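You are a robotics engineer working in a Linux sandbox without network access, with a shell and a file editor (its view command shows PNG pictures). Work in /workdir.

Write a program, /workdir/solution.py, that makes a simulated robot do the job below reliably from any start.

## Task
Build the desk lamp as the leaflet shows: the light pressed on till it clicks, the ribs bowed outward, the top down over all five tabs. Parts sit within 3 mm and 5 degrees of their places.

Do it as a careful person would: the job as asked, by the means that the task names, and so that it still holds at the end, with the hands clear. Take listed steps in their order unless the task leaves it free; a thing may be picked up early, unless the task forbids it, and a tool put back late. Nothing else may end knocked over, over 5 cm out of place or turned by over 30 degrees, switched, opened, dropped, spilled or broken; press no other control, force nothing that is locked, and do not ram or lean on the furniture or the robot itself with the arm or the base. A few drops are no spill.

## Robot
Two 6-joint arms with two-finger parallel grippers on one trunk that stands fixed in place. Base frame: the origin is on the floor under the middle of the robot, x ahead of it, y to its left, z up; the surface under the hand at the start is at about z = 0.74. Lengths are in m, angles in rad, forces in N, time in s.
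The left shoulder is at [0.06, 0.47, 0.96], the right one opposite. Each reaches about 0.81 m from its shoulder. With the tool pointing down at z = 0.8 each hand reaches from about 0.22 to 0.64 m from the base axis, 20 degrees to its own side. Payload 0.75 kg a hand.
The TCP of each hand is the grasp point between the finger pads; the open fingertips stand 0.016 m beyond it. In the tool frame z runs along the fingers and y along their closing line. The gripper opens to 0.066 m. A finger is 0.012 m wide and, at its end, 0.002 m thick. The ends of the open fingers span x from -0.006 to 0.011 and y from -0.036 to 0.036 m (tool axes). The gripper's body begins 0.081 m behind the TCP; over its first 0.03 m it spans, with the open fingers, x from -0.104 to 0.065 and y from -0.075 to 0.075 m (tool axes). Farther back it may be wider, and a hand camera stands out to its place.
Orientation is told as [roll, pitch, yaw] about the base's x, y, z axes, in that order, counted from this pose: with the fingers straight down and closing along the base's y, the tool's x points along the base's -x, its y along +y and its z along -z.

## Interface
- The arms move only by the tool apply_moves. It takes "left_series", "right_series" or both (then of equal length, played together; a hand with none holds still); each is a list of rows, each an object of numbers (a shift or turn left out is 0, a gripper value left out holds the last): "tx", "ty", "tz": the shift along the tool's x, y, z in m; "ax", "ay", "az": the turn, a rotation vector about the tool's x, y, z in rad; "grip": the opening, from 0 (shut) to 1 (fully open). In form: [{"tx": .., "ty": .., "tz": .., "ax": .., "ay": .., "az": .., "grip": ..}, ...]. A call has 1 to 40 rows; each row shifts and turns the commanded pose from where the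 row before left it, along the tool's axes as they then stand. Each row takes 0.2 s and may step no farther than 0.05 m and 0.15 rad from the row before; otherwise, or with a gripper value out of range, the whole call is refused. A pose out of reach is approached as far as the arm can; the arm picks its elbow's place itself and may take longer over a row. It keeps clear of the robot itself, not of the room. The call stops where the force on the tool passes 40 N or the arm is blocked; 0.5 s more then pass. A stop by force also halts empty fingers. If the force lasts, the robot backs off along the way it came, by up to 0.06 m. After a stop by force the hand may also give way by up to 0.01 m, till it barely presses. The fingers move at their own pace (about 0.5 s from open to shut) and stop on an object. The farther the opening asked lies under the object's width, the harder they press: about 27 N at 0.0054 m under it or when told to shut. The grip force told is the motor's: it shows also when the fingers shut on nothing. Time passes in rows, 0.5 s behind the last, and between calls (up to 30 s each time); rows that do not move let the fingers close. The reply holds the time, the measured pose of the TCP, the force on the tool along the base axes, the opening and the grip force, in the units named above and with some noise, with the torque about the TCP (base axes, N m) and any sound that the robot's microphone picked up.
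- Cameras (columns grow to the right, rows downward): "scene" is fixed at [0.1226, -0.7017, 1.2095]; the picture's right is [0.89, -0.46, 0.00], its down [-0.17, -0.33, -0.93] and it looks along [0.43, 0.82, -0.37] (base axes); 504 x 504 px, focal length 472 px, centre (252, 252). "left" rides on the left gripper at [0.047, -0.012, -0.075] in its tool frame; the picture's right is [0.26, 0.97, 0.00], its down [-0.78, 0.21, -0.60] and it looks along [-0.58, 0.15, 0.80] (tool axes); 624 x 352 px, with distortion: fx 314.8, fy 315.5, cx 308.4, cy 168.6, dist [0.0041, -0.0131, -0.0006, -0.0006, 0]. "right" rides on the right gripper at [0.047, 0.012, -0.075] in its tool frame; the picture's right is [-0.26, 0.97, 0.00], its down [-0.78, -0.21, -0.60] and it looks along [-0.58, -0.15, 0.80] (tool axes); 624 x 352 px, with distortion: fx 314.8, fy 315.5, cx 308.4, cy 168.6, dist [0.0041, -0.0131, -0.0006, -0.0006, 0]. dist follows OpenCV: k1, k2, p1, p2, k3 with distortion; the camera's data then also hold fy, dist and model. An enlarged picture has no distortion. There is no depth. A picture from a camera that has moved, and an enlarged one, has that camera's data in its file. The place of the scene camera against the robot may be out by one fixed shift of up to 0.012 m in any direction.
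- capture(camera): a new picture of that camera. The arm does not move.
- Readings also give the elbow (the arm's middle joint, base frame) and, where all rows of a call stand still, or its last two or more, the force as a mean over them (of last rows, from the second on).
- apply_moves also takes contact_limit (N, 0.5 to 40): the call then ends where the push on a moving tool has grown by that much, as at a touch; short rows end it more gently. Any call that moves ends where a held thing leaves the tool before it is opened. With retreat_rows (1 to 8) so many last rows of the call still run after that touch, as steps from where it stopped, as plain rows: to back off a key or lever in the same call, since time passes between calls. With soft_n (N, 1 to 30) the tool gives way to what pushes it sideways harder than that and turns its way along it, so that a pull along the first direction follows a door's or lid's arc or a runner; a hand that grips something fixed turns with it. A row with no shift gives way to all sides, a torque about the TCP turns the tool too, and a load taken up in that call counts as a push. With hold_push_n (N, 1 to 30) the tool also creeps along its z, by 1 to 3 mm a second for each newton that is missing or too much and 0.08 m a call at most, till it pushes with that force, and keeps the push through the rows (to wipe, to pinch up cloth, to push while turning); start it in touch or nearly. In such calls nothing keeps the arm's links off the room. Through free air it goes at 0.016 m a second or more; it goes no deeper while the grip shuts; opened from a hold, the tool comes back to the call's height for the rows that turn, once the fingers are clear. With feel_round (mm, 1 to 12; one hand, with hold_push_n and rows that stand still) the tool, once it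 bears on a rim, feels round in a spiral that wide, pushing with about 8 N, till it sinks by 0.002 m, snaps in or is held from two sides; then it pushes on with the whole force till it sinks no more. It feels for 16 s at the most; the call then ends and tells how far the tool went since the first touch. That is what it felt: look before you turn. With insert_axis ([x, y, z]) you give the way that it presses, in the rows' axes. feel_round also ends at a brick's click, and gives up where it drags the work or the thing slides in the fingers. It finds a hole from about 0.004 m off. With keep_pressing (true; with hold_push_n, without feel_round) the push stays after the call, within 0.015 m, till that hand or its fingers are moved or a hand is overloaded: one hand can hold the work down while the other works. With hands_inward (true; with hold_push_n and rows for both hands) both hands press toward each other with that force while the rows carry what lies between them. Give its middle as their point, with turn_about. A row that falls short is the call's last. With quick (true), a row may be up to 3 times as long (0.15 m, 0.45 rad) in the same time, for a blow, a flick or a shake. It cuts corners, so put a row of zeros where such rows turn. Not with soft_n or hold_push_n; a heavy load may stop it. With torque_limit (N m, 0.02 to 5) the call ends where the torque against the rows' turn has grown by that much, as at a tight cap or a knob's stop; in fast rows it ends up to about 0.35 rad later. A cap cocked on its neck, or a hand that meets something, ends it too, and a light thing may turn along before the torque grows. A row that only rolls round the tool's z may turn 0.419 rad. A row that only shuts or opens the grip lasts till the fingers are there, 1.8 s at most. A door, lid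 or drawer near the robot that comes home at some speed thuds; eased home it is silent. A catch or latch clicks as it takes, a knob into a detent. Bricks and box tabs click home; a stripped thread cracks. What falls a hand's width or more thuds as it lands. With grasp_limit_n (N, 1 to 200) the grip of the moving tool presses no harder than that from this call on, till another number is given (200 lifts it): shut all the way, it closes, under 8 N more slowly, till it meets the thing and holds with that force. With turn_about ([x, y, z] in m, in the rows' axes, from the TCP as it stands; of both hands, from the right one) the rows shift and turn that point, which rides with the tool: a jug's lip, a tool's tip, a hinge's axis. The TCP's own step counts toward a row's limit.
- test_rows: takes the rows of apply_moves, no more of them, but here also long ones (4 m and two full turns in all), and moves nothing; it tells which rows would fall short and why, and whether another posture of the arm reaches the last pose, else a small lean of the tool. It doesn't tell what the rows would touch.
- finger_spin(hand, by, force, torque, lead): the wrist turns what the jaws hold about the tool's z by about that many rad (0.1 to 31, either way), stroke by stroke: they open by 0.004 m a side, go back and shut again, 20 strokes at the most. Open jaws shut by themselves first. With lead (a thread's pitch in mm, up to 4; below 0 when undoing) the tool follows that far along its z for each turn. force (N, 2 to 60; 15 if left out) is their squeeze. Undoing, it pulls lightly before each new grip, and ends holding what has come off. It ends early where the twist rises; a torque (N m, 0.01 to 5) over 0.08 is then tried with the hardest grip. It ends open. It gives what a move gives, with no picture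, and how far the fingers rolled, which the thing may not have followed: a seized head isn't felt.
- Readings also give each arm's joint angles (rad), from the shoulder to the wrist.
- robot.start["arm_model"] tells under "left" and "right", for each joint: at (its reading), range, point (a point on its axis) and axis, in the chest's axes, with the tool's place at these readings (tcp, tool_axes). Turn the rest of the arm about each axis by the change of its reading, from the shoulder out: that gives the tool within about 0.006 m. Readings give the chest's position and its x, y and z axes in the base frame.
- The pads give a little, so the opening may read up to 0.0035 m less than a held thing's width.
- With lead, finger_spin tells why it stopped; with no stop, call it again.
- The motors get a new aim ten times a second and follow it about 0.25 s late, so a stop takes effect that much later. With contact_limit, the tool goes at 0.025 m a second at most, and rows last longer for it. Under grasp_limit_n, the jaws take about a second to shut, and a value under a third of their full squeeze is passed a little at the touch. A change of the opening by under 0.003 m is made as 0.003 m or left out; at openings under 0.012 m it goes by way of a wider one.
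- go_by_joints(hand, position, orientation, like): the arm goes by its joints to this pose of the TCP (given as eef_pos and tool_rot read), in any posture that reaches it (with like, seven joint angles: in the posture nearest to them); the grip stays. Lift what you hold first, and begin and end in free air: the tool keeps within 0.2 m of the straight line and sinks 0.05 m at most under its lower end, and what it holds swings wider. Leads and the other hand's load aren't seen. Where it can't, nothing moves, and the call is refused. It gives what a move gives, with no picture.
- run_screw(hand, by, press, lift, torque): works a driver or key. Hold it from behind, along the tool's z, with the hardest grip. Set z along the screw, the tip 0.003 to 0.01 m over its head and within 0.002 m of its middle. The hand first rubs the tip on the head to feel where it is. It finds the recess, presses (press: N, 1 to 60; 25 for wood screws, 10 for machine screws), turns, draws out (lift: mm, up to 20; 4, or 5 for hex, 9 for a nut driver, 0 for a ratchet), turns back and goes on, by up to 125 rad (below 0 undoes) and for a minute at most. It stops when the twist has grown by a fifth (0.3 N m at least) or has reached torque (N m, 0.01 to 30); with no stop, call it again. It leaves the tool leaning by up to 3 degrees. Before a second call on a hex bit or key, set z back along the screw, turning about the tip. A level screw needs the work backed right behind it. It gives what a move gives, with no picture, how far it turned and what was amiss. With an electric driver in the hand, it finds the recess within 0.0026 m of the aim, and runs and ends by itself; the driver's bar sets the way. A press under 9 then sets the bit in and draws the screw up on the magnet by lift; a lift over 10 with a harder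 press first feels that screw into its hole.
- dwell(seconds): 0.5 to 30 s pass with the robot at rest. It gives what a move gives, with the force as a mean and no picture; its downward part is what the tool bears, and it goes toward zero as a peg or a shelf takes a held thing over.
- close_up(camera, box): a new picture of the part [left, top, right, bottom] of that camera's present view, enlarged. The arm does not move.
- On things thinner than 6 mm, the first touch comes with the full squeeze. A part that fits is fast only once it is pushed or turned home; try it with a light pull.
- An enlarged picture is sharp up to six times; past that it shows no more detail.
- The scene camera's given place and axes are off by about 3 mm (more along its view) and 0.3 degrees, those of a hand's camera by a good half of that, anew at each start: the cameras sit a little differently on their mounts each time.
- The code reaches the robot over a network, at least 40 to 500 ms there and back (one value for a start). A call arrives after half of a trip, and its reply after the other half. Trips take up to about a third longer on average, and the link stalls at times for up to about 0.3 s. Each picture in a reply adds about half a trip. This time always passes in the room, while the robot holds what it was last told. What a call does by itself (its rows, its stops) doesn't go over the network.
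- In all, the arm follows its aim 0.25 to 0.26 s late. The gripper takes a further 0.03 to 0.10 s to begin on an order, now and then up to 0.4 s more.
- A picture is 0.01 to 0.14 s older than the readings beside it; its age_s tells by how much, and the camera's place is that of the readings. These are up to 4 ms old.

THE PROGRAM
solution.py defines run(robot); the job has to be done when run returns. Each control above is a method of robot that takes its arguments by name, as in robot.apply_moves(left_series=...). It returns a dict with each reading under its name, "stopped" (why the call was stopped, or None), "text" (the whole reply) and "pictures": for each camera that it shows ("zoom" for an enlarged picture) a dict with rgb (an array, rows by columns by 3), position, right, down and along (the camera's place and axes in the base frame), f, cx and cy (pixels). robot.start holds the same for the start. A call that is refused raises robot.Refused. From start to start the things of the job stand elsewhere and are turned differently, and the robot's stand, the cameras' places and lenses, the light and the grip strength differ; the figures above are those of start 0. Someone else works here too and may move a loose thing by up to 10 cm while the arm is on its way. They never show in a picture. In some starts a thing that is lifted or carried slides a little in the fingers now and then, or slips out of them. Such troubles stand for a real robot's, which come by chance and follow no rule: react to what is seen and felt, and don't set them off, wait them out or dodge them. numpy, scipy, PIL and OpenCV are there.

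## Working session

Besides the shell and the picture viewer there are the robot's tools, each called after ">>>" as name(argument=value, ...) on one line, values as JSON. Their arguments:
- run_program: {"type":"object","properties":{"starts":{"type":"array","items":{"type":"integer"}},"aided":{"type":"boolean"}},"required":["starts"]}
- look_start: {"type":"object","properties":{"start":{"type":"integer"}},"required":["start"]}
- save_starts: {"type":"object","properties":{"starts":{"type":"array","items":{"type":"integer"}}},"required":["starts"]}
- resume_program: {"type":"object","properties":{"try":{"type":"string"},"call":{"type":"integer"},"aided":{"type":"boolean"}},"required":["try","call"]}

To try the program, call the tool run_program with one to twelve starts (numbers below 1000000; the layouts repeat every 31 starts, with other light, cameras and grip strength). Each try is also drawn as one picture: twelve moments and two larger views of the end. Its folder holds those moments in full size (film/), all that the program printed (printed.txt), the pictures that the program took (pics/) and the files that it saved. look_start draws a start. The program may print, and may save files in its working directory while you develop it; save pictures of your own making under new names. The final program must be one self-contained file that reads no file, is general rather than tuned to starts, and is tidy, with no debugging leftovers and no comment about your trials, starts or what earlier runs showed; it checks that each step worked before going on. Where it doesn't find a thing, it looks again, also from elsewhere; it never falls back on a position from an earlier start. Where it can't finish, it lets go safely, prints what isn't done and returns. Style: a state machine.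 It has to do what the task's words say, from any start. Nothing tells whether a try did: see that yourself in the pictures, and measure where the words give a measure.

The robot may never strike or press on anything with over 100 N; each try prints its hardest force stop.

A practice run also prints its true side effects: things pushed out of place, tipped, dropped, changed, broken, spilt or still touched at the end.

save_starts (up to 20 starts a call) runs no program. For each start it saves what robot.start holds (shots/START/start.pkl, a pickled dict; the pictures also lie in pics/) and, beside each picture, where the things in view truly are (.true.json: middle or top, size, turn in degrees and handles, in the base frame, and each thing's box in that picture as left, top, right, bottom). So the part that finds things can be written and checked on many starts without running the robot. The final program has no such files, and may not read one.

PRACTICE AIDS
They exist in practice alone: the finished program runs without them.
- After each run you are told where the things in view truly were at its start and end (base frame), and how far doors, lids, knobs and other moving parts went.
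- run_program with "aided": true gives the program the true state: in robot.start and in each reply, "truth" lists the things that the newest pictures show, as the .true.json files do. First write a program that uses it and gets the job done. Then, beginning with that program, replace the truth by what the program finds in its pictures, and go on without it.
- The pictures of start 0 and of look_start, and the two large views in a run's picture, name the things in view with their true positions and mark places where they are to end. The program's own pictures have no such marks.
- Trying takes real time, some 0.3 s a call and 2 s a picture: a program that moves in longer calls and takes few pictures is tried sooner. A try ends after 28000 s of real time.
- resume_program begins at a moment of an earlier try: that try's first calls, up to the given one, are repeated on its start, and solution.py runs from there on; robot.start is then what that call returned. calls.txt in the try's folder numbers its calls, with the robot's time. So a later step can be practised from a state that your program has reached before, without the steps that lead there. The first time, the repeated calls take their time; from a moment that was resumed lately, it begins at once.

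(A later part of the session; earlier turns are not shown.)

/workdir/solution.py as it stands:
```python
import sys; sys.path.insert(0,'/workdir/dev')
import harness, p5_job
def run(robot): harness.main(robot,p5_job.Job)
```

```bash
cd /workdir/dev; sed -n 1,360p p5_job.py
```

```text
from p4_plan import *  # DBG


# ---------------------------------------------------------------- the job

ON_TABLE = np.array([10 * MM, 10 * MM, 1.5 * MM, 0.005, 0.005, 0.1])     # how far a fit may stray from its guess
IN_HAND = np.array([3 * MM, 3 * MM, 4 * MM, 0.01, 0.01, 0.03])
ANYHOW = np.array([0.03, 0.03, 0.03, 0.1, 0.1, 0.1])
RIB_STANDING = np.array([3 * MM, 3 * MM, 0.05 * MM, 0.01, 0.0005, 0.01])
RIB_SWINGING = np.array([0.05 * MM, 0.02 * MM, 0.05 * MM, 0.0003, 0.15, 0.0003])
RIB_HANGING = np.array([0.05 * MM, 1 * MM, 0.05 * MM, 0.01, 0.15, 0.01])
NOTHING = np.zeros((0, 4))
CRUISE = 0.985
PARK = {"left": pose(tool_axes(0.0), (0.33, 0.52, 1.03)), "right": pose(tool_axes(0.0), (0.31, -0.45, 1.03))}
SURVEY = (("right", 0.29, -0.33, 0.0), ("right", 0.28, -0.18, 0.0), ("left", 0.28, 0.12, -0.35),
          ("left", 0.26, 0.15, 0.05), ("left", 0.27, 0.35, 0.0), ("left", 0.30, 0.55, 0.0))
SURVEY_SHIFTS = ((0.0, 0.0, 0.0), (0.04, 0.04, 0.25), (-0.03, 0.02, -0.25))
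STATIONS = {"left": ((0, -0.3, 0.3), (0.8, -0.1, 0.3), (-0.8, -0.1, 0.3), (0, 0.3, 0.38)),      # turn, lean, distance
            "right": ((0, -0.1, 0.33), (0.6, 0.3, 0.36), (-0.6, 0.2, 0.33), (0, 0.5, 0.5))}
ALL_ROUND = ((0, -0.3, 0.28), (1.3, -0.2, 0.28), (2.5, -0.2, 0.28), (-1.3, -0.2, 0.28), (-2.5, -0.2, 0.28))
LEAST_MATCH = {"base": 0.5, "top": 0.62, "light": 0.6, "tube": 0.3, "block": 0.42}
RIM = {"light": 9 * MM, "tube": 20 * MM, "rib": RIB_TAB, "top": 12 * MM}      # how far over its seat a part bears if it misses
TAPS = [0.6 * MM * np.sqrt(k) * np.array([np.sin(2.4 * k), np.cos(2.4 * k)]) for k in range(14)]
MOST_TROUBLES, MOST_STEPS = 8, 80


class Job:
    """The state machine. Each state does one step, checks it and names the next; a step that does
    not work out leads to recover, after which decide goes on from how things then stand."""

    def __init__(self, robot):
        self.robot = robot
        self.calibration = Calibration({side: camera_mount(robot.start, side) for side in SHOULDER})
        self.arms = {side: Arm(robot, side, self.calibration) for side in SHOULDER}
        self.left, self.right = self.arms["left"], self.arms["right"]
        self.seats = list(range(5))       # the block's seats that still hold a rib
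        self.ribs = []                    # the ribs in the base, as their directions from its middle
        self.parts = {"base": BASE, "light": PUCK, "tube": TUBE, "top": TOP, "block": block_with(self.seats)}
        self.at = {}                      # where the parts are that stand on the table by themselves
        self.fitted = []                  # the round parts that are on the lamp
        self.load = None                  # what a hand carries
        self.site = None                  # where the base was last slid to
        self.block_home = None
        self.troubles = 0

    def run(self, state):
        steps = 0
        while state is not None:
            self.robot.checkpoint(self, state.__name__)  # DBG
            if state.__name__ == self.robot.cfg.get("stop"): return  # DBG
            steps += 1
            if state != self.give_up and (self.troubles > MOST_TROUBLES or steps > MOST_STEPS):
                state = self.give_up
            try:
                state = state()
            except (Trouble, self.robot.Refused) as trouble:
                print(f"{state.__name__}: {trouble}")
                self.robot.note("!! TROUBLE", state.__name__, trouble)  # DBG
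                self.troubles += 1
                state = None if state == self.give_up else self.recover
        print("Not done: " + ", ".join(self.undone()) if self.undone() else "The lamp is built.")

    def undone(self):
        steps = [f"the {name} is not on the lamp" for name in ("light", "tube", "top") if name not in self.fitted]
        steps += [f"{5 - len(self.ribs)} of the ribs are not in the base"] * (len(self.ribs) < 5)
        return steps + ["the block is not back in its place"] * self.block_away()

    # ------------------------------------------------------------ what stands where

    def slot(self, direction):
        """The base's slot that lies nearest to this direction from its middle."""
        return slot_pose(self.at["base"], round((direction - yaw_of(self.at["base"])) / FIFTH))

    def free_slot(self):
        return self.slot(self.ribs[-1] + FIFTH if self.ribs else 0.0)

    def block_away(self):
        if self.block_home is None or "block" not in self.at:
            return False
        off = difference(self.block_home, self.at["block"])
        return bool(norm(off[:2]) > 0.035 or abs(wrap(off[5], np.pi)) > 0.3)

    def obstacles(self, *but):
        rows = [posts(self.parts[name], T) for name, T in self.at.items() if name not in but]
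        if self.fitted and "base" in self.at and "base" not in but:
            height = RIB_TOP + 0.01 if self.ribs else self.parts[self.fitted[-1]].height
            rows.append([(*self.at["base"][:2, 3], 0.078 if self.ribs else 0.03, BASE.level + height)])
        return np.vstack(rows + [NOTHING])

    def bodies(self, *but):
        """Convex bodies of the things that may hide an edge."""
        bodies = [carry(T, self.parts[name].hull) for name, T in self.at.items() if name in ("light", "tube") and name not in but]
        bodies += [carry(self.seat_of(name), self.parts[name].hull) for name in self.fitted if name not in but]
        ribs = [self.slot(direction) for direction in self.ribs if "ribs" not in but]
        if "block" in self.at and "block" not in but:
            ribs += [self.at["block"] @ RIB_SEATS[k] for k in self.seats]
        return bodies + [carry(T, RIB_CORNERS) for T in ribs]

    def seat_of(self, name):
        return shifted(self.at["base"], UP * (RIB_BODY + 6 * MM if name == "top" else 0.0))

    def place_for_block(self, obstacles):
        goal = block_goal(self.at["block"], self.seats, obstacles)
        if goal is None:
            raise Trouble("there is no place for the block within the left hand's reach")
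        return goal

    def lane(self):
        """The room that the block needs on its way to the left hand."""
        return swept(self.parts["block"], self.at["block"], self.place_for_block(NOTHING))

    def set_seats(self, seats):
        self.seats, self.parts["block"] = seats, block_with(seats)

    # ------------------------------------------------------------ getting about

    def travel(self, arm, T, flip=False):
        """Brings the empty hand to T, over everything on the table."""
        if arm.target[2, 3] < CRUISE - 0.02:
            arm.go(raised(arm.side, arm.target, CRUISE))
        q = backward(arm.shoulder, T)
        arm.swing(self.calibration.joints(arm.side, raised(arm.side, T, CRUISE), flipped(q) if flip else q))
        if T[2, 3] < CRUISE:
            arm.go(T)

    def park(self, arm):
        if norm(arm.target[:3, 3] - PARK[arm.side][:3, 3]) > 0.03:
            self.travel(arm, PARK[arm.side])

    def bring(self, place):
        """Carries the load to a pose, just over what stands on the way."""
        load, obstacles = self.load, self.obstacles()
        arm, first, last = load.arm, load.arm.target, place @ inverse(load.held)
        for level in np.arange(min(first[2, 3], last[2, 3]), 1.05, 0.01):
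            stops = [raised(arm.side, first, level), raised(arm.side, last, level), last]
            if all(clearance(T, arm.width, obstacles, 1.0) > 0.012 and apart(carry(T @ load.held, load.hull), obstacles) > 0.012
                   for T in [stops[0]] + between(*stops[:2], 0.015, 0.2)):
                break
        self.robot.note("  bring at", level)  # DBG
        arm.anchor()
        arm.move(*(B for A, B in zip([first] + stops, stops) if norm(difference(A, B)) > 1e-4))
        load.check()

    def station(self, arm, point, turn, lean, distance):
        """A pose from which the camera sees the point between the fingers; None if the arm has none."""
        mount = self.calibration.mounts[arm.side]
        for more, farther in chain(*(product(np.arange(0, 1.1, 0.1), steps) for steps in ((0.0, 0.03, 0.06, 0.1), (0.15, 0.2)))):
            R = tool_axes(bearing(arm.side, point) + turn, lean + more)
            sight = (distance + farther) * mount[:3, :3] @ unit(np.array([0, -0.15, 1]))
            T = pose(R, point - R @ (sight + mount[:3, 3]))
            if reaches(arm.side, T) and T[2, 3] > 0.935 and 0.2 < T[0, 3] < 0.6:
                return T
        return None

    def view_from_above(self, arm, point, turn, lean, distance):
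        """Goes to where the camera sees the point, turned as nearly as may be that far from the arm's own direction."""
        for angle in (turn, 0.7 * turn, 0.35 * turn, 0.0, 0.5, -0.5):
            T = self.station(arm, point, angle, lean, distance)
            if T is not None:
                self.park(self.right if arm is self.left else self.left)
                return self.travel(arm, T)
        raise Trouble(f"the {arm.side} camera cannot get a view of its work")

    # ------------------------------------------------------------ looking

    def sight_base(self, arm, stations, least):
        """Looks at the base from these stations and lets the calibration learn from it."""
        for station in stations:
            near = self.at["base"]
            if self.station(arm, near[:3, 3], *station) is None:
                continue
            self.view_from_above(arm, near[:3, 3], *station)
            slack = 0.03 if self.calibration.looks(arm.side) > 1 else 0.07
            view = arm.look(near[:3, 3], BASE.radius + slack)
            T, match = spot(view, BASE, near[:2, 3], (slack, slack))
            if match < 0.35:
                raise Trouble("the base is not where it was")
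            T, share, count = fit(view, BASE.edges, T, ANYHOW, 6 * MM, self.bodies())
            if share > 0.6 and count > 100:
                self.at["base"] = self.calibration.learn(arm.side, view.q, inverse(view.pose) @ T)
            self.robot.note("  sight", arm.side, match, share, count, "d", (T[:3, 3] - near[:3, 3]) / MM, "tilt", tilt_of(T) / DEG, "rise", self.calibration.rise)  # DBG
        if self.calibration.looks(arm.side, here=True) < least:
            raise Trouble(f"the {arm.side} camera did not see the base well enough")

    def find(self, part, views, last=None, level=None):
        """The best match for a part in these views, apart from where other parts stand. Where there
        is no good one, a hand looks again, at the part's last place and at the likeliest ones."""
        def matches(pictures):
            for view in pictures:
                view.pose = self.calibration.camera(view.side, view.q)
                T, match = spot(view, part, level=level)
                if T is not None and gap(posts(part, T), self.obstacles()) > -0.02:
                    yield match, T

        def closer_looks(places):
            for point in places:
                arm = self.left if point[1] > -0.05 else self.right
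                if self.station(arm, point, 0, -0.2, 0.4) is not None:
                    self.view_from_above(arm, point, 0, -0.2, 0.4)
                    yield arm.look()

        ranked = sorted(matches(views), key=lambda found: -found[0])
        places = [T[:3, 3] for T in [last] + [T for _, T in ranked[:2]] if T is not None]
        for match, T in chain(ranked[:1], matches(closer_looks(places))):
            self.robot.note("  spotted", part.name, match, T[:3, 3] / MM)  # DBG
            if match > LEAST_MATCH[part.name]:
                return T
        raise Trouble(f"the {part.name} is not to be seen")

    def find_base(self, views, last):
        """Finds the base, and has both cameras learn from it if they have not yet."""
        T = self.find(BASE, [view for view in views if view.side == "left"], last)
        if last is None or norm(T[:3, 3] - last[:3, 3]) > 0.02:
            self.calibration.base_moved()
        self.at["base"] = last if self.calibration.looks("left", here=True) else T
        if self.calibration.looks("left") > 2:
            self.sight_base(self.left, STATIONS["left"][:2], 1)
        else:
            self.sight_base(self.left, STATIONS["left"], 2)
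        if not self.calibration.looks("right"):
            self.sight_base(self.right, STATIONS["right"], 1)

    def find_lamp(self, views, last):
        """Finds the base by its tube, once the ribs hide much of it."""
        T = self.find(TUBE, views, last, BASE.level)
        self.view_from_above(self.left, T[:3, 3] + 0.03 * UP, 0, -0.3, 0.3)
        view = self.left.look(T[:3, 3] + 0.03 * UP, 0.1)
        T, match = spot(view, TUBE, T[:2, 3], (0.03, 0.03), BASE.level)
        if match < LEAST_MATCH["tube"]:
            raise Trouble("the lamp is not where it was")
        self.at["base"] = flat_pose(*T[:3, 3], yaw_of(last))
        T, share, count = fit(view, BASE.edges, self.at["base"], ON_TABLE, 4 * MM, self.bodies())
        self.robot.note("  lamp", match, share, count, difference(last, T) * 1000)  # DBG
        moved = norm(T[:2, 3] - last[:2, 3]) > (4 * MM if share > 0.5 else 10 * MM)
        self.at["base"] = flat_pose(*T[:2, 3], BASE.level, yaw_of(T)) if moved else last

    def check_table(self, arm):
        """Makes sure that no part in view has left its place."""
        view = arm.look()
        for name, T in self.at.items():
            if (view.classes(carry(T, ring(14) + self.parts[name].middle * (name != "block"))) == MAT).mean() > 0.7:
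                raise Trouble(f"the {name} is not where it was")

    def measure(self, arm, name, slack=0.0):
        """Measures a standing part from where the arm is; slack is how far off it may be."""
        part, before = self.parts[name], self.at[name]
        view = arm.look(carry(before, part.middle), np.hypot(part.radius, part.height / 3) + 0.006 + slack)
        spotted, match = spot(view, part, before[:2, 3], (slack + 0.015,) * 2, before[2, 3])
        guesses = [before] + [spotted] * int(match > LEAST_MATCH[name] - 0.1)
        edges = clear_of_ribs(part.edges, carry(inverse(before), view.pose[:3, 3]), self.seats if name == "block" else ())
        fits = [fit(view, edges, T, ON_TABLE, 5 * MM, self.bodies(name)) for T in guesses]
        T, share, count = max(fits, key=lambda result: result[2])
        self.robot.note("  measure", name, match, np.array([f[1] for f in fits]), count, "d", (T[:3, 3] - before[:3, 3]) / MM, "tilt", tilt_of(T) / DEG)  # DBG
        if count < 30 or share < (0.2 if len(guesses) > 1 else 0.5):
            if len(guesses) == 1:
                raise Trouble(f"the {name} is not where it was")
            T = spotted
        yaw = yaw_of(before) + (wrap(yaw_of(T) - yaw_of(before), part.period) if part.period else 0)
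        self.at[name] = flat_pose(*T[:2, 3], before[2, 3], yaw)
        return flat_pose(*T[:3, 3], yaw)

    def measure_rib(self, guess):
        """Measures a rib that stands in the block, from close above it, where it shows against the mat."""
        view = self.left.look(carry(guess, (0.006, 0, 0.06)), 0.065)
        spread = np.array([4 * MM, 4 * MM, 1.5 * MM, 0.02, 0.01, 0.02])
        behind = self.bodies("block") + [carry(self.at["base"], BASE.hull)]
        T, share, count = fit(view, RIB_EDGES[RIB_EDGES[:, 2] > MM], guess, spread, 5 * MM, behind)
        self.robot.note("  rib", share, count, difference(guess, T)[:3] / MM, difference(guess, T)[3:] / DEG)  # DBG
        if share > 0.4 and count > 15:
            return T
        if not (view.classes(carry(guess, RIB_TAB_TOP)) == PLYWOOD).any():
            raise Trouble("the rib is not where it was")
        return guess

    def measure_held_rib(self, view, coarse, fine, lowest):
        """Measures how the rib sits in the fingers, where it may slide and swing: first in the whole
        view, then in an enlarged picture of its foot, which is returned."""
        load, arm = self.load, self.left
        T, pads = load.pose, carry(arm.tool, PADS)
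        for reach in (8, 5, 3, 2):
            T, share, count = fit_rib(view, find_shoulder(view, T), pads, coarse, reach * MM, lowest)
        self.robot.note("  held coarse", view.shade, share, count, difference(load.pose, T) * 1000)  # DBG
        view = arm.look(carry(T, (0.009, 0.002, -0.004)), 0.018)
        T, share, count = fit_rib(view, T, pads, fine, 1.2 * MM, lowest)
        self.robot.note("  held", share, count, difference(load.pose @ pose(None, -RIB_TAB * UP), T @ pose(None, -RIB_TAB * UP)) * 1000, "tilt", tilt_of(T) / DEG, [t["tilt"] for t in self.robot.true("plywood rib") if norm(t["centre"] - carry(T, (0, 0, 0.056))) < 0.02])  # DBG
        if share > 0.5:
            load.held = inverse(arm.tool) @ T
        return view

    def sight_seat(self, seat):
        """Measures the load, which may have slid in the fingers, and its seat, which it hangs just over."""
        load, arm, base = self.load, self.left, self.at["base"]
        view = arm.look() if load.name == "rib" else arm.look(carry(load.pose, self.parts[load.name].middle), 0.08)
        if load.name != "top" and seat is not load.origin:
            spread = np.array([5 * MM, 5 * MM, 2 * MM, 0.01, 0.01, 0.03])
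            seen, share, count = fit(view, BASE.edges, base, spread, 3 * MM, self.bodies() + [carry(load.pose, load.hull)])
            self.robot.note("  base here", share, count, difference(base, seen) * 1000)  # DBG
            if share < 0.4:
                raise Trouble("the base is not where it was")
            if share > 0.6 and count > 30:
                seat = seen @ inverse(base) @ seat
        if load.name == "rib":
            view = self.measure_held_rib(view, RIB_SWINGING, RIB_HANGING, -RIB_TAB - MM)
            spread = np.array([2 * MM, 2 * MM, 0.1 * MM, 0.001, 0.001, 0.01])
            seen, share, count = fit(view, SLOT_EDGES, seat, spread, 2.5 * MM, [carry(load.pose, piece) for piece in RIB_PIECES])
            self.robot.note("  slot", share, count, difference(seat, seen) * 1000)  # DBG
            return seen if share > 0.5 else seat
        T, share, count = fit(view, self.parts[load.name].edges, load.pose, IN_HAND, 6 * MM)
        self.robot.note("  held", share, count, difference(load.pose, T) * 1000)  # DBG
        if share > 0.4:
            load.held = inverse(arm.tool) @ T
        return seat

    # ------------------------------------------------------------ taking and leaving

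    def take(self, arm, name, turn, lean, by=None):
        """Grips a round part, or the base by the part that stands in its middle."""
        handle = self.parts[by or name]
        self.view_from_above(arm, carry(self.at[name], self.parts[name].middle), turn, max(lean - 0.3, -0.2), 0.27)
        self.check_table(arm)
        grasp = pinch(arm.side, handle, self.measure(arm, name, 0.025), turn, lean)
        near = backed(grasp, TABLE + handle.height - handle.level - PINCH[handle.name][1] + 0.012)
        self.travel(arm, backed(near, 0.04))
        arm.move(near, opening=opening_for(handle))
        arm.settle(near, 1.5 * MM, 2)
        grasp = pinch(arm.side, handle, self.measure(arm, name), turn, lean)
        arm.move(grasp, speed=0.06)
        self.robot.note("  at grasp", difference(grasp, arm.tool)[:3] / MM, difference(grasp, arm.tool)[3:] / DEG)  # DBG
        width = arm.grip(0.0, 12 if handle is TUBE else 200)
        self.robot.note("  gripped", name, width / MM, arm.reply[arm.side + "_gripper_force"])  # DBG
        if abs(width + MM - PINCH[handle.name][0]) > 4 * MM:
            raise Trouble(f"the fingers missed the {name}")
        T = self.measure(arm, name)
        self.robot.note("  in hand", name, (inverse(arm.tool) @ T)[:3, 3] / MM)  # DBG
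        return T

    def lift(self, arm, name, turn, lean):
        self.load = Load(arm, name, self.take(arm, name, turn, lean), self.parts[name].hull)
        del self.at[name]

    def leave(self, arm, wider=0.022, to=None):
        """Lets go and draws the hand back: along its fingers, unless a pose is given."""
        self.load = None
        arm.relax()
        arm.grip(arm.width + wider)
        arm.move(backed(arm.target, 0.09) if to is None else to, speed=0.09)
        arm.anchor()
        arm.grip(Arm.OPENING)

    def put_down(self, place):
        """Stands the carried round part on the table."""
        load = self.load
        self.bring(shifted(place, 0.008 * UP))
        load.arm.move(shifted(place, -0.003 * UP) @ inverse(load.held), speed=0.03)
        self.at[load.name] = place
        self.leave(load.arm)

    def shift(self, name, keep_out, later, insist=True):
        """Moves a loose part to a free place where the left hand can take it from above."""
        def plan(obstacles):
```

```bash
cd /workdir/dev; sed -n 360,680p p5_job.py
```

```text
        def plan(obstacles):
            return plan_shift(self.parts[name], self.at[name], obstacles, np.vstack([obstacles, keep_out]), later)

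        chosen = plan(self.obstacles(name))
        if chosen is None:
            return self.make_way(name, plan) if insist else None
        side, place, grasp = chosen
        self.robot.note("  shift", name, side, place[:3, 3] / MM, grasp)  # DBG
        self.lift(self.arms[side], name, *grasp)
        self.put_down(place)
        return self.decide

    def make_way(self, name, plan):
        """Moves the thing that keeps the hands from a part; plan tells what can be done among given obstacles."""
        around = np.array([(*self.at[name][:2, 3], self.parts[name].radius + 0.13, CRUISE)])
        for other in ("tube", "top", "light"):
            if other != name and other in self.at and plan(self.obstacles(name, other)):
                if self.shift(other, around, self.obstacles(other), insist=False):
                    return self.decide
        block = self.at["block"]
        for back in (0.05, 0.1, 0.15):
            goal = shifted(block, -back * block[:3, 1] * np.sign(block[1, 1]))
            if block_posture(block, goal) and plan(np.vstack([self.obstacles(name, "block"), posts(self.parts["block"], goal)])):
                self.look_at_block()
                return self.slide_block(goal)
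        raise Trouble(f"the hands cannot get at the {name}")

    def slide_block(self, goal):
        arm, posture = self.right, block_posture(self.at["block"], goal)
        if posture is None:
            raise Trouble("the right arm cannot slide the block")
        if self.block_home is None:
            self.block_home = self.at["block"]
        lean, flip = posture
        self.robot.note("  posture", lean, flip)  # DBG
        self.travel(arm, block_grasp(self.at["block"], lean, OVER_BLOCK), flip)

        def approach():
            for height in (0.048, 0.033, 0.022, 0.013, 0.0):
                yield block_grasp(self.measure(arm, "block") if height > 0.02 else self.at["block"], lean, height)

        arm.creep(approach())
        if abs(arm.grip(0.0, 200) - 0.059) > 4 * MM:
            raise Trouble("the fingers missed the block")
        held = inverse(arm.tool) @ self.at["block"]
        arm.move(goal @ inverse(held), speed=0.07)
        T = arm.tool @ held
        self.robot.note("  slid block", difference(goal, T)[:3] / MM, difference(goal, T)[3:] / DEG, arm.width / MM)  # DBG
        self.at["block"] = flat_pose(*T[:2, 3], goal[2, 3], yaw_of(T))
        self.leave(arm, to=block_grasp(self.at["block"], lean, OVER_BLOCK))
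        self.measure(arm, "block")
        return self.decide

    def look_at_block(self):
        self.view_from_above(self.right, self.at["block"][:3, 3] + 0.03 * UP, 0, -0.2, 0.36)
        self.check_table(self.right)
        self.measure(self.right, "block", 0.03)

    # ------------------------------------------------------------ putting a part on the lamp

    def seat_for_load(self):
        """The load's pose on the lamp; a round part is turned as suits the wrist."""
        if self.load.name == "rib":
            return self.free_slot()
        seat = self.seat_of(self.load.name)
        turn = yaw_of(pose(tool_axes(bearing("left", seat[:3, 3]))) @ self.load.held) - yaw_of(seat)
        return seat @ flat_pose(0, 0, 0, round(turn / FIFTH) * FIFTH if self.load.name == "top" else turn)

    def aims(self, seat):
        """Hangs the load just over its seat, again and again, and yields the place that it is aimed at."""
        load, arm, rim = self.load, self.left, RIM[self.load.name]
        aim, aside = seat, (0.008, -0.005) if load.name == "rib" else (0.0, 0.0)
        self.bring(seat @ flat_pose(aside[0], 0, rim + 0.022))
        for x, y in TAPS:
            arm.move(aim @ flat_pose(0, aside[1], rim + 0.011) @ inverse(load.held), speed=0.05)
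            load.check()
            aim = self.sight_seat(seat) @ flat_pose(x, y, 0)
            over = shifted(aim, (rim + 0.006) * UP) @ inverse(load.held)
            arm.move(over, speed=0.05)
            arm.settle(over, 1.0 * MM, 2)
            yield aim
            arm.move(over, speed=0.05)
        raise Trouble(f"the {load.name} would not go into its place")

    def sink(self, aim, height):
        """Lowers the load toward this height over its aim; returns the height at which it stays."""
        self.left.glide(shifted(aim, height * UP) @ inverse(self.load.held), speed=0.025)
        self.load.check()
        off = difference(aim, self.load.pose)
        self.robot.note("  sink", height / MM, off[:3] / MM, off[3:] / DEG, self.left.force)  # DBG
        return off[2]

    def enters(self, aim):
        """Whether the load, lowered gently, sinks past the rim of its seat."""
        rim = RIM[self.load.name]
        height = self.sink(aim, rim - 5 * MM)
        if height > rim + 3 * MM and self.load.name == "rib":      # it hangs lower in the fingers than it seemed to
            self.load.held = self.load.held @ pose(None, (rim - MM - height) * UP)
        return height < rim - 1.5 * MM and self.sink(aim, rim - 9 * MM) < rim - 5.5 * MM

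    def stand_rib(self, slot):
        """Stands the carried rib in a slot, lets go and makes sure that it stays."""
        slot = next(aim for aim in self.aims(slot) if self.enters(aim) and self.sink(aim, -3 * MM) < 3.5 * MM
                    and norm(difference(aim, self.load.pose)[:2]) < 6 * MM)
        self.leave(self.left, 0.013)
        view = self.left.look(carry(slot, (0.006, 0, 0.06)), 0.065)
        rows = rib_silhouette(carry(inverse(slot), view.pose[:3, 3]), BLONDNESS)
        T, share, count = fit(view, rows[rows[:, 2] > MM], slot, np.array([2 * MM, 2 * MM, 3 * MM, 0.04, 0.04, 0.02]), 4 * MM)
        self.robot.note("  stands", share, count, difference(slot, T)[:3] / MM, difference(slot, T)[3:] / DEG)  # DBG
        if share < 0.55:
            raise Trouble("the rib does not stand in its slot")

    # ------------------------------------------------------------ states

    def survey(self):
        """Looks the table over, each time from other places, and finds the parts that are not on the lamp."""
        views, (dx, dy, turn) = [], SURVEY_SHIFTS[self.troubles % len(SURVEY_SHIFTS)]
        for side, x, y, yaw in SURVEY:
            self.park(self.right if side == "left" else self.left)
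            self.travel(self.arms[side], pose(tool_axes(yaw + turn, -0.25), (x + dx, y + dy, 1.08)))
            views.append(self.arms[side].look())
        last, self.at = self.at, {}
        try:
            if "top" in self.fitted:
                self.at["base"] = last["base"]
            else:
                (self.find_lamp if self.ribs else self.find_base)(views, last.get("base"))
            for name in ("block", "light", "tube", "top"):
                if name not in self.fitted:
                    self.at[name] = self.find(self.parts[name], views, last.get(name))
        finally:
            self.at = {**last, **self.at}
        return self.decide

    def decide(self):
        base = self.at["base"]
        if not self.ribs:
            chosen = self.fitted or self.site is not None and norm(base[:3, 3] - self.site[:3, 3]) < 0.02
            if not (slots_in_reach(base) if chosen else slots_in_reach(base, 0.015) and gap(posts(BASE, base), self.lane()) > 0.015):
                return self.place_base
            if self.calibration.looks("left", here=True) < 3:
                return self.study_base
        if "light" not in self.fitted or "tube" not in self.fitted:
            return self.take_part
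        if self.seats:
            return self.take_rib if ribs_in_reach(self.at["block"], self.seats) else self.fetch_block
        if len(self.ribs) < 5:
            return self.give_up
        if "top" not in self.fitted:
            return self.take_part
        return self.return_block if self.block_away() else self.finish

    def place_base(self):
        """Clears the way and slides the base to where the left hand reaches all its slots."""
        start, lane = self.at["base"], self.lane()
        loose, handle = [name for name in ("tube", "light", "top") if name in self.at], (["base"] + self.fitted)[-1]
        site = base_goal(start, lane, posts(self.parts["block"], self.at["block"]),
                         [posts(self.parts[name], self.at[name]) for name in loose])
        if site is None:
            raise Trouble("there is no room for the base")
        way, lamp = swept(BASE, start, site), np.array([(*site[:2, 3], 0.078, BASE.level + RIB_TOP)])
        for name in loose:
            if gap(way, posts(self.parts[name], self.at[name])) < 0.015:
                return self.shift(name, np.vstack([way, lane]) if name == "top" else way,
                                  np.vstack([self.obstacles(name, "base"), lamp if name == "top" else posts(BASE, site)]))
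        self.site, towards = site, site[:3, 3] - start[:3, 3]
        stages = [(arm, shifted(start, 0.07 * unit(towards))) for arm in self.arms.values() if norm(towards) > 0.1]

        def plan(obstacles):
            for arm, goal in [(self.left, site)] + stages:
                grasp = choose_pinch(arm.side, self.parts[handle], [start] + between(start, goal, 0.05), obstacles)
                if grasp:
                    return arm, goal, grasp
            return None

        chosen = plan(self.obstacles("base"))
        if chosen is None:
            return self.make_way("base", plan)
        arm, site, grasp = chosen
        start = self.take(arm, "base", *grasp, by=handle)
        held = inverse(arm.tool) @ start
        self.calibration.base_moved()
        arm.move(shifted(site, 0.002 * UP) @ inverse(held), speed=0.06)
        self.robot.note("  slid", difference(site, arm.tool @ held)[:3] / MM, arm.width / MM)  # DBG
        arm.move(shifted(arm.target, (site - arm.tool @ held)[:3, 3] * (1, 1, 0)), speed=0.03)
        self.robot.note("  slid", difference(site, arm.tool @ held)[:3] / MM, arm.width / MM)  # DBG
        self.at["base"] = flat_pose(*(arm.tool @ held)[:2, 3], BASE.level, yaw_of(site))
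        self.leave(arm)
        return self.decide

    def study_base(self):
        self.sight_base(self.left, ALL_ROUND, 2)
        return self.decide

    def take_part(self):
        """Takes the next round part from straight above, having first moved it if that cannot be done."""
        name = next(name for name in ("light", "tube", "top") if name not in self.fitted)
        grasp = choose_pinch("left", self.parts[name], [self.at[name]], self.obstacles(name), (0.0,))
        if grasp is None:
            return self.shift(name, NOTHING, self.obstacles(name))
        self.lift(self.left, name, *grasp)
        return self.press_light if name == "light" else self.set_round

    def press_light(self):
        arm = self.left
        for aim in self.aims(self.seat_for_load()):
            self.sink(aim, RIM["light"] - 6 * MM)
            rest = arm.aim(arm.q)
            for force in (8, 12, 16, 20, 23):
                arm.send([rest + arm.give(-force * UP, aim[:3, 3])] * 3)
                self.robot.note("  push", force, difference(aim, self.load.pose)[:3] / MM, arm.force)  # DBG
                if "snap" in arm.reply["text"] or "click" in arm.reply["text"]:
                    self.fitted.append("light")
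                    self.leave(arm)
                    return self.decide
                self.load.check()

    def set_round(self):
        """Lowers the tube over the light, or the top over the tabs."""
        name = self.load.name
        for aim in self.aims(self.seat_for_load()):
            if self.enters(aim) and (self.sink(aim, -3.5 * MM) < 2.5 * MM or self.sink(aim, -8 * MM) < 4 * MM):
                self.leave(self.left)
                self.check_seated(name)
                return self.decide

    def check_seated(self, name):
        part, seat = self.parts[name], self.seat_of(name)
        self.view_from_above(self.left, carry(seat, part.middle), 0.0, -0.3, 0.22)
        view = self.left.look(carry(seat, part.middle), 0.08)
        T, share, count = fit(view, part.edges, seat, np.array([3 * MM, 3 * MM, 0.01, 0.01, 0.01, 0.03]), 6 * MM)
        off = difference(seat, T)
        self.robot.note("  seated", name, share, count, off[:3] / MM, tilt_of(T) / DEG)  # DBG
        if share < 0.35 or norm(off[:2]) > 5 * MM or off[2] > 5 * MM:
            raise Trouble(f"the {name} does not sit in its place")
        self.fitted.append(name)

    def fetch_block(self):
        """Slides the block to where the left hand reaches its ribs."""
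        lane = self.lane()
        if gap(lane, posts(TOP, self.at["top"])) < 0.015:
            return self.shift("top", lane, self.obstacles("top", "block"))
        self.look_at_block()
        return self.slide_block(self.place_for_block(self.obstacles("block")))

    def return_block(self):
        """Slides the block back to its place, or as near to it as the right arm can."""
        self.look_at_block()
        block, home = self.at["block"], self.block_home
        home = home @ flat_pose(0, 0, 0, round((yaw_of(block) - yaw_of(home)) / np.pi) * np.pi)
        for short, turn in product((0.0, 0.015), (0.0, 0.15, -0.15)):
            goal = shifted(home, short * unit(block[:3, 3] - home[:3, 3])) @ flat_pose(0, 0, 0, turn)
            if block_posture(block, goal) and gap(swept(self.parts["block"], block, goal), self.obstacles("block")) > -0.005:
                return self.slide_block(goal)
        return self.finish

    def take_rib(self):
        arm, seat = self.left, RIB_SEATS[self.seats[-1]]
        middle = carry(self.at["block"], (0, 0.6 * seat[1, 3], 0.04))
        self.view_from_above(arm, middle, wrap(yaw_of(self.at["block"]) + np.pi - bearing("left", middle)), -0.2, 0.3)
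        rib = self.measure(arm, "block", 0.02) @ seat
        near = backed(rib @ RIB_GRASP, 0.082)
        self.travel(arm, backed(near, 0.03))
        arm.move(near, opening=0.022)
        arm.settle(near, 1.5 * MM, 2)
        rib = self.measure_rib(rib)
        arm.move(rib @ RIB_GRASP, speed=0.06)
        arm.settle(rib @ RIB_GRASP, 1.0 * MM, 2)
        if not 1.5 * MM < arm.grip(0.0, 200) < 6 * MM:
            raise Trouble("the fingers missed the rib")
        x, _, z, _, pitch, _ = difference(RIB_GRASP, inverse(flat_pose(*rib[:3, 3], yaw_of(rib))) @ arm.tool)
        self.robot.note("  before", difference(RIB_GRASP, inverse(rib) @ arm.tool) * 1000)  # DBG
        self.load = Load(arm, "rib", arm.tool @ inverse(RIB_GRASP @ motion([x, 0, z, 0, pitch, 0])), RIB_CORNERS)
        self.measure_held_rib(arm.look(), RIB_STANDING, RIB_STANDING, MM)
        arm.move(shifted(arm.target, 0.03 * UP), speed=0.03)
        self.load.check()
        self.set_seats(self.seats[:-1])
        return self.set_rib

    def set_rib(self):
        slot = self.free_slot()
        self.stand_rib(slot)
        self.ribs.append(yaw_of(slot))
        return self.decide

    def finish(self):
        for arm in self.arms.values():
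            self.park(arm)
        return None

    def free_hands(self):
        """Puts what is carried back where it came from, opens the hands and lifts them clear."""
        load = self.load
        if load and load.slipped():
            self.load = None
        elif load and load.name == "rib":
            self.stand_rib(load.origin)
            self.set_seats(self.seats + [len(self.seats)])
        elif load:
            self.put_down(load.origin)
        for arm in self.arms.values():
            if arm.target[2, 3] < CRUISE - 0.02:
                arm.relax()
                arm.grip(arm.width + 0.018)
                arm.glide(backed(arm.target, 0.04), speed=0.1)
                arm.go(raised(arm.side, arm.target, CRUISE))
            arm.grip(Arm.OPENING)

    def recover(self):
        self.free_hands()
        return self.survey

    def give_up(self):
        self.free_hands()
        return None
```

```bash
cd /workdir/dev; cat harness.py cfg.py dbg.py build.py t22.py t24.py summ.py ed.py; cat ../my/ov.py
```

```text
"""Development-only wrapper: notes, overlays, logs and checkpoints."""
import pickle, io, os, time, traceback, numpy as np, cv2
class Dev:
    def __init__(s,robot):
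        s._r=robot; s.start=robot.start; s.Refused=robot.Refused; s.log=[]; s.n=0; s.view=None; s.views=[]; s.t=robot.start.get('time_s',0)
        s.f=open('notes.txt','w'); os.makedirs('ov',exist_ok=True); s.truth=robot.start.get('truth'); s.t0=time.time(); s.tag=''
    def note(s,*a):
        def fm(x):
            if isinstance(x,np.ndarray): return '['+' '.join('%.1f'%v if abs(x).max()>=1.5 else '%.3f'%v if abs(x).max()<1.5 and len(x)<4 and False else '%.2f'%v for v in x.ravel())+']'
            if isinstance(x,(float,np.floating)): return '%.3f'%x if abs(x)<2 else '%.1f'%x
            return str(x)
        print('%d|%.0f'%(s.n,s.t),*[fm(x) for x in a],file=s.f,flush=True)
    def flush(s):
        if s.view is not None:
            import dbg
            im=dbg.overlay(s.view); cv2.imwrite('ov/%04d.jpg'%s.view.n,im[...,::-1],[1,92]); s.view=None
    def keep(s,view,data):
        s.flush(); view.n=s.n; s.view=view
        np.save('ov/%04d.npy'%s.n,data['rgb'])
        s.views.append(dict({k:v for k,v in data.items() if k!='rgb'},n=s.n,pose=view.pose,q=view.q,side=view.side,truth=s.truth,tag=s.tag,mat=(data['rgb'][0,0]+4.0)/view.colour[0,0]-4))
    def true(s,name):
        return [t for t in (s.truth or []) if t['name']==name]
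    def __getattr__(s,name):
        if name.startswith('__'): raise AttributeError(name)
        f=getattr(s._r,name)
        def call(**k):
            s.n+=1
            try: r=f(**k)
            except s.Refused as e: s.note('REFUSED',name,e); raise
            s.t=r.get('time_s',s.t)
            if r.get('truth') is not None and r.get('pictures'): s.truth=r['truth']
            s.log.append((s.n,name,k,{a:b for a,b in r.items() if a!='pictures'},s.tag))
            extra=[l for l in r.get('text','').split('\n') if l and not l.startswith(('left_','right_','time_s','chest','left joints','right joints','The left joints','The right joints')) and 'joints allow a turn' not in l and not l.startswith(('stops so far','stopped in'))] if name not in('capture','close_up') else []
            if extra or r.get('stopped'): s.note('  >>',r.get('stopped'),'|',' / '.join(extra)[:400])
            return r
        return call
    def checkpoint(s,job,name):
        s.tag=name; s.note('==',name,'real %.0f'%(time.time()-s.t0))
        p=pickle.Pickler(open('ck_%04d_%s.pkl'%(s.n,name),'wb')); p.persistent_id=lambda o:'robot' if o is s else None
        p.dump((job,name,s.n))
    def restore(s,file):
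        u=pickle.Unpickler(open(file,'rb')); u.persistent_load=lambda i:s
        job,name,s.n=u.load()
        if not hasattr(job,'site'): job.site=None
        import p2_vision as V
        job.parts={"base": V.BASE, "light": V.PUCK, "tube": V.TUBE, "top": V.TOP, "block": V.block_with(job.seats)}
        return job,name
    def save(s):
        s.flush(); pickle.dump((s.log,s.views),open('log.pkl','wb'))
def main(robot,Job):
    import json
    cfg=json.load(open('/workdir/dev/cfg.json')); dev=Dev(robot); dev.cfg=cfg
    try:
        if robot.start['time_s']>1:
            best=None
            for f in cfg['resume'].values():
                job,name=dev.restore(f)
                d=sum(np.linalg.norm(np.subtract(a.reply[k+'_eef_pos'],robot.start[k+'_eef_pos'])) for k,a in job.arms.items())
                if best is None or d<best[0]: best=d,f
            job,name=dev.restore(best[1]); dev.note('resumed',best,os.getcwd())
            if cfg.get('x'):
                import importlib; importlib.import_module(cfg['x']).experiment(job)
            else: job.run(getattr(job,cfg.get('state') or name))
        else:
            job=Job(dev); job.run(job.survey)
    except SystemExit: pass
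    except Exception as e: traceback.print_exc(file=dev.f); print("CRASH",repr(e))
    finally: dev.save()
def views(run):
    from p2_vision import View
    log,vs=pickle.load(open(f'/workdir/runs/{run}/log.pkl','rb')); return log,{v['n']:dict(v,run=run) for v in vs}
def view(d):
    from p2_vision import View
    v=View(dict(d,rgb=np.load(f"/workdir/runs/{d['run']}/ov/{d['n']:04d}.npy")),d['pose'],d['mat']); v.q=d['q']; v.side=d['side']; return v
#!/usr/bin/env python3
"""cfg.py key=value ... ; resume=run:state picks the last checkpoint of that state"""
import sys,json,glob
c={'resume':{}}
for a in sys.argv[1:]:
    k,v=a.split('=',1)
    if k=='resume':
        for item in v.split(','):
            run,state,*i=item.split(':'); f=sorted(glob.glob(f'/workdir/runs/{run}/ck_*_{state}.pkl'))[int(i[0]) if i else -1]
            c['resume'][run.split('start')[1].split('_')[0]]=f; print(run,'call',int(f.split('ck_')[1][:4]))
    else:
        try: c[k]=json.loads(v)
        except: c[k]=v
json.dump(c,open('/workdir/dev/cfg.json','w'))
from p2_vision import *
PAL=np.array([(128,0,128),(0,160,0),(140,70,30),(230,200,120),(255,120,0),(255,255,0),(255,255,255),(0,0,0),(0,0,255)],np.uint8)
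def label_img(v):
    o=PAL[v.labels].copy(); o[v.hidden]=(o[v.hidden]//2+(0,0,70)); return o
def overlay(v,k=1,crop=None):
    im=np.clip(v.colour*[165,180,150],0,255).astype(np.uint8)
    im=cv2.resize(im,None,fx=k,fy=k,interpolation=cv2.INTER_CUBIC)
    noise=max(0.7,v.focal[0]/900)
    for places,miss,uv,*_ in getattr(v,'debug',[]):
        for p,m in zip(uv,miss):
            cv2.circle(im,(int(p[0]*k),int(p[1]*k)),0 if k<2 else 1,(0,0,255) if abs(m)<1.5*noise else (255,0,0),-1)
    return im
def mark(im,v,P,col=(255,0,255),k=1):
    for p in v.project(np.atleast_2d(P)): cv2.circle(im,(int(p[0]*k),int(p[1]*k)),1,col,-1)
def sheet(ims,cols,out='/workdir/my/m1.png'):
    h=max(i.shape[0] for i in ims); w=max(i.shape[1] for i in ims); rows=-(-len(ims)//cols)
    W=np.zeros((rows*h,cols*w,3),np.uint8)
    for k,i in enumerate(ims): W[k//cols*h:k//cols*h+i.shape[0],k%cols*w:k%cols*w+i.shape[1]]=i
    cv2.imwrite(out,W[...,::-1])
def text(im,s,y=15): cv2.putText(im,s,(4,y),0,0.5,(255,255,255),3); cv2.putText(im,s,(4,y),0,0.5,(200,0,0),1)
NAMES={'base':'lamp base','top':'lamp top','light':'puck light','tube':'shade tube','block':'slotted block'}
#!/usr/bin/env python3
"""build.py [out]: joins the parts into one file without the development lines"""
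import sys,re
HEAD='''"""Builds the desk lamp: light, shade tube, five ribs and top, in the leaflet's order.

The hands' cameras find and measure the parts by fitting their edges, and they also tell where the
soft arms truly are. The left hand builds; the right hand slides the block of ribs within its reach
and back again. The state machine is the class Job.
"""
'''
parts=[''.join(l for l in open(f'/workdir/dev/{p}.py') if '# DBG' not in l).strip('\n') for p in ('p1_core','p2_vision','p3_arm','p4_plan','p5_job')]
s=HEAD+'\n\n\n'.join(parts)+'\n\n\ndef run(robot):\n    job = Job(robot)\n    job.run(job.survey)\n'
open(sys.argv[1] if len(sys.argv)>1 else '/workdir/dev/built.py','w').write(s)
import sys; sys.path.insert(0,'/workdir/dev')
from p5_job import *
import harness,dbg,time
np.set_printoptions(suppress=True,linewidth=220,precision=2)
UPR=np.array([3*MM,3*MM,0.05*MM,0.01,0.0005,0.01]); PIV=np.array([0.05*MM,1*MM,0.05*MM,0.01,0.15,0.01])
def est(full,zoom,T,tool,spread,pitches):
    pads=carry(tool,(0.003,0,0.008)); res=[]
    first=spread if spread is UPR else np.array([0.05*MM,0.02*MM,0.05*MM,0.0003,0.15,0.0003])
    for reach in (8,5,3,2):
        T,share,count=fit_rib(full,find_shoulder(full,T),pads,first,reach*MM); res.append(round(full.shade,2))
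    return fit_rib(zoom,T,pads,spread,1.2*MM),res
for run in ('042_start7','043_start18','044_start1','045_start28'):
    log,vs=harness.views(run); ref=None
    for n,name,k,r,tag in log:
        if name!='pose': continue
        full,mid,zoom=[harness.view(vs[i]) for i in (n-2,n-1,n)]; tool=k['tool']
        if ref is None: (T,_,_),_=est(full,zoom,tool@k['held'],tool,UPR,[0]); ref=inverse(tool)@T
        tr=[t for t in vs[n]['truth'] if 'rib' in t['name'] and t['centre'][2]>0.83][0]
        out=[]; t0=time.time()
        for dz in (0,11,-4):
            (T,share,count),cs=est(full,zoom,tool@ref@pose(None,dz*MM*UP),tool,PIV,[0,0.12,-0.12,0.24,-0.24])
            D=difference(ref@pose(None,-RIB_TAB*UP),inverse(tool)@T@pose(None,-RIB_TAB*UP))
            out.append('%.1f %s %.2f'%(difference(k['seat'],T)[4]/DEG,D[:3]/MM,share))
        print(run,n,'true',tr['tilt'],' | '.join(out),cs,'%.1f'%((time.time()-t0)/3))
import sys; sys.path.insert(0,'/workdir/dev')
from p5_job import *
import harness,dbg,glob,pickle,re,os
np.set_printoptions(suppress=True,linewidth=220,precision=1)
def load(f):
    u=pickle.Unpickler(open(f,'rb')); u.persistent_load=lambda i:None
    return u.load()[0]
def model(seats,kind,w=4.3,l=24.4):
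    top=marking_edges(rectangle(-30,30,-115,115),REDNESS,3*MM)
    solid=solid_edges(rectangle(-30, 30, -115, 115), 20 * MM, REDNESS)
    ribs=[placed_edges(RIB_EDGES[RIB_EDGES[:, 2] > MM], RIB_SEATS[k]) for k in seats]
    slots=[placed_edges(marking_edges(rectangle(-l/2,l/2,-w/2,w/2),np.negative(REDNESS)),RIB_SEATS[k]) for k in range(5) if k not in seats]
    return np.vstack({'a':[solid]+ribs,'b':[top]+ribs+slots,'c':[top,solid[solid[:,2]<-MM]]+ribs+slots}[kind])
res=[]
for run in sys.argv[1:]:
    log,vs=harness.views(run); cks=sorted(glob.glob(f'/workdir/runs/{run}/ck_*.pkl')); slid=False; prev=None
    for line in open(f'/workdir/runs/{run}/notes.txt'):
        if ' == ' in line: slid=False; prev=None
        if 'slid block' in line: slid=True
        if 'measure block' not in line or slid: continue
        n=int(line.split('|')[0]); ck=[c for c in cks if int(c.split('ck_')[1][:4])<n and 'decide' not in c][-1]; job=load(ck)
        v=harness.view(vs[n]); before=job.at['block'] if prev is None else prev; out=[]
        for kind in 'abc':
            edges=clear_of_ribs(model(job.seats,kind),carry(inverse(before),v.pose[:3,3]),job.seats)
            part=block_with(job.seats)
            if kind=='a':
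                spotted,match=spot(v,part,before[:2,3],(0.035,0.035),before[2,3])
            fits=[fit(v,edges,T,ON_TABLE,5*MM,job.bodies('block')) for T in (before,spotted)]
            T,share,count=max(fits,key=lambda r:r[2])
            d=difference(before,T); out.append('%.2f %3d %-16s %.1f'%(share,count,d[:3]/MM,tilt_of(T)/DEG))
            if kind=='b': prev=flat_pose(*T[:2,3],before[2,3],yaw_of(T))
        print(run,n,v.side[0],len(job.seats),' | '.join(out))
#!/usr/bin/env python3
import sys,glob,re
for d in sorted(glob.glob(f'/workdir/runs/{sys.argv[1]}_start*'),key=lambda s:int(s.split('start')[1])):
    t=open(d+'/notes.txt').read(); s=int(d.split('start')[1])
    st=re.findall(r'stands (\S+)',t); se=re.findall(r'seated (\w+) (\S+) \d+ (\[.*?\])',t)
    print(s,'L%d'%(s%31),t.strip().split('\n')[-1][:40],'taps',t.count('sink 10.5'),t.count('sink 15.0'),t.count('sink 7.0'),'push',t.count('push 8'),'stands',' '.join(x[:4] for x in st),' '.join(f'{a} {b[:4]} {c}' for a,b,c in se))
    for l in t.split('\n'):
        if 'TROUBLE' in l or 'REFUSED' in l or 'Traceback' in l or ('>>' in l and 'heard: snap' not in l): print('      ',l[:200])
class Ed:
    def __init__(s,f): s.f=f; s.s=open(f).read()
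    def rep(s,a,b):
        assert s.s.count(a)>=1,('missing',a); s.s=s.s.replace(a,b)
    def cut(s,a,b,new):
        assert s.s.count(a)==1,('count',s.s.count(a),a)
        i=s.s.index(a); j=s.s.index(b,i) if b else len(s.s); s.s=s.s[:i]+new+s.s[j:]
    def save(s): open(s.f,'w').write(s.s)
import sys,glob,cv2,numpy as np
sys.path.insert(0,'/workdir/dev'); import dbg
run=sys.argv[1]; cols=int(sys.argv[2]); fs=sorted(glob.glob(f'/workdir/runs/{run}/ov/*.jpg'))
sel=sys.argv[3:]
if len(sel)==1 and sel[0].startswith('-'): fs=fs[int(sel[0]):]
elif sel: fs=[f'/workdir/runs/{run}/ov/{int(x):04d}.jpg' for x in sel]
ims=[]
for f in fs:
    im=cv2.imread(f)[...,::-1].copy(); dbg.text(im,f[-8:-4]); ims.append(im)
dbg.sheet(ims,cols)
```

```bash
cd /workdir/dev; ./build.py /workdir/solution.py; cd /workdir; python3 -c "import solution"; wc solution.py; grep -n "DBG\|note(" solution.py | head
```

```text
 1719 10695 84319 solution.py
```

>>> run_program(starts=[62,63])

```text
start 62: the program ran to its end; ended at 721 s after 463 calls; force stops 0; side effects: none; picture: runs/050_start62/film.png
truly, at the start (base frame, m): lamp base middle [0.426, 0.095, 0.756], turned -87.0 degrees; shade tube middle [0.576, 0.069, 0.795], turned -148.0 degrees; plywood rib middle [0.513, -0.091, 0.816], turned 161.0 degrees; plywood rib middle [0.499, -0.135, 0.816], turned 161.0 degrees; plywood rib middle [0.484, -0.179, 0.816], turned 161.0 degrees; plywood rib middle [0.469, -0.222, 0.816], turned 161.0 degrees; plywood rib middle [0.455, -0.266, 0.816], turned 161.0 degrees; lamp top middle [0.641, 0.318, 0.753], turned 76.0 degrees; puck light middle [0.574, 0.173, 0.753], turned 45.0 degrees; slotted block middle [0.491, -0.181, 0.75], turned -109.0 degrees
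truly, at the end (base frame, m): lamp base middle [0.432, 0.276, 0.756], turned -120.0 degrees; shade tube middle [0.431, 0.277, 0.82], turned -144.0 degrees; plywood rib middle [0.454, 0.226, 0.82], turned -66.0 degrees; plywood rib middle [0.391, 0.24, 0.82], turned -138.0 degrees; plywood rib middle [0.385, 0.304, 0.82], turned 149.0 degrees; plywood rib middle [0.444, 0.33, 0.82], turned 77.0 degrees; plywood rib middle [0.486, 0.281, 0.82], turned 6.0 degrees; lamp top middle [0.432, 0.276, 0.892], turned 24.0 degrees; slotted block middle [0.489, -0.176, 0.75], turned -109.0 degrees
take_part: the tube is not where it was
The lamp is built.

start 63: the program ran to its end; ended at 650 s after 424 calls; force stops 0; side effects: none; picture: runs/050_start63/film.png
truly, at the start (base frame, m): lamp base middle [0.53, 0.079, 0.756], turned -87.0 degrees; shade tube middle [0.36, 0.116, 0.795], turned -89.0 degrees; plywood rib middle [0.466, -0.159, 0.816], turned 168.0 degrees; plywood rib middle [0.456, -0.204, 0.816], turned 168.0 degrees; plywood rib middle [0.447, -0.25, 0.816], turned 168.0 degrees; plywood rib middle [0.437, -0.295, 0.816], turned 168.0 degrees; plywood rib middle [0.428, -0.34, 0.816], turned 168.0 degrees; lamp top middle [0.456, 0.291, 0.753], turned -80.0 degrees; puck light middle [0.587, -0.049, 0.753], turned -113.0 degrees; slotted block middle [0.453, -0.251, 0.75], turned -102.0 degrees
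truly, at the end (base frame, m): lamp base middle [0.437, 0.272, 0.756], turned -110.0 degrees; shade tube middle [0.437, 0.272, 0.82], turned -67.0 degrees; plywood rib middle [0.468, 0.226, 0.82], turned -56.0 degrees; plywood rib middle [0.403, 0.229, 0.82], turned -128.0 degrees; plywood rib middle [0.386, 0.291, 0.82], turned 160.0 degrees; plywood rib middle [0.439, 0.327, 0.82], turned 88.0 degrees; plywood rib middle [0.49, 0.287, 0.82], turned 16.0 degrees; lamp top middle [0.438, 0.272, 0.892], turned -110.0 degrees; slotted block middle [0.454, -0.249, 0.75], turned -102.0 degrees
The lamp is built.
```

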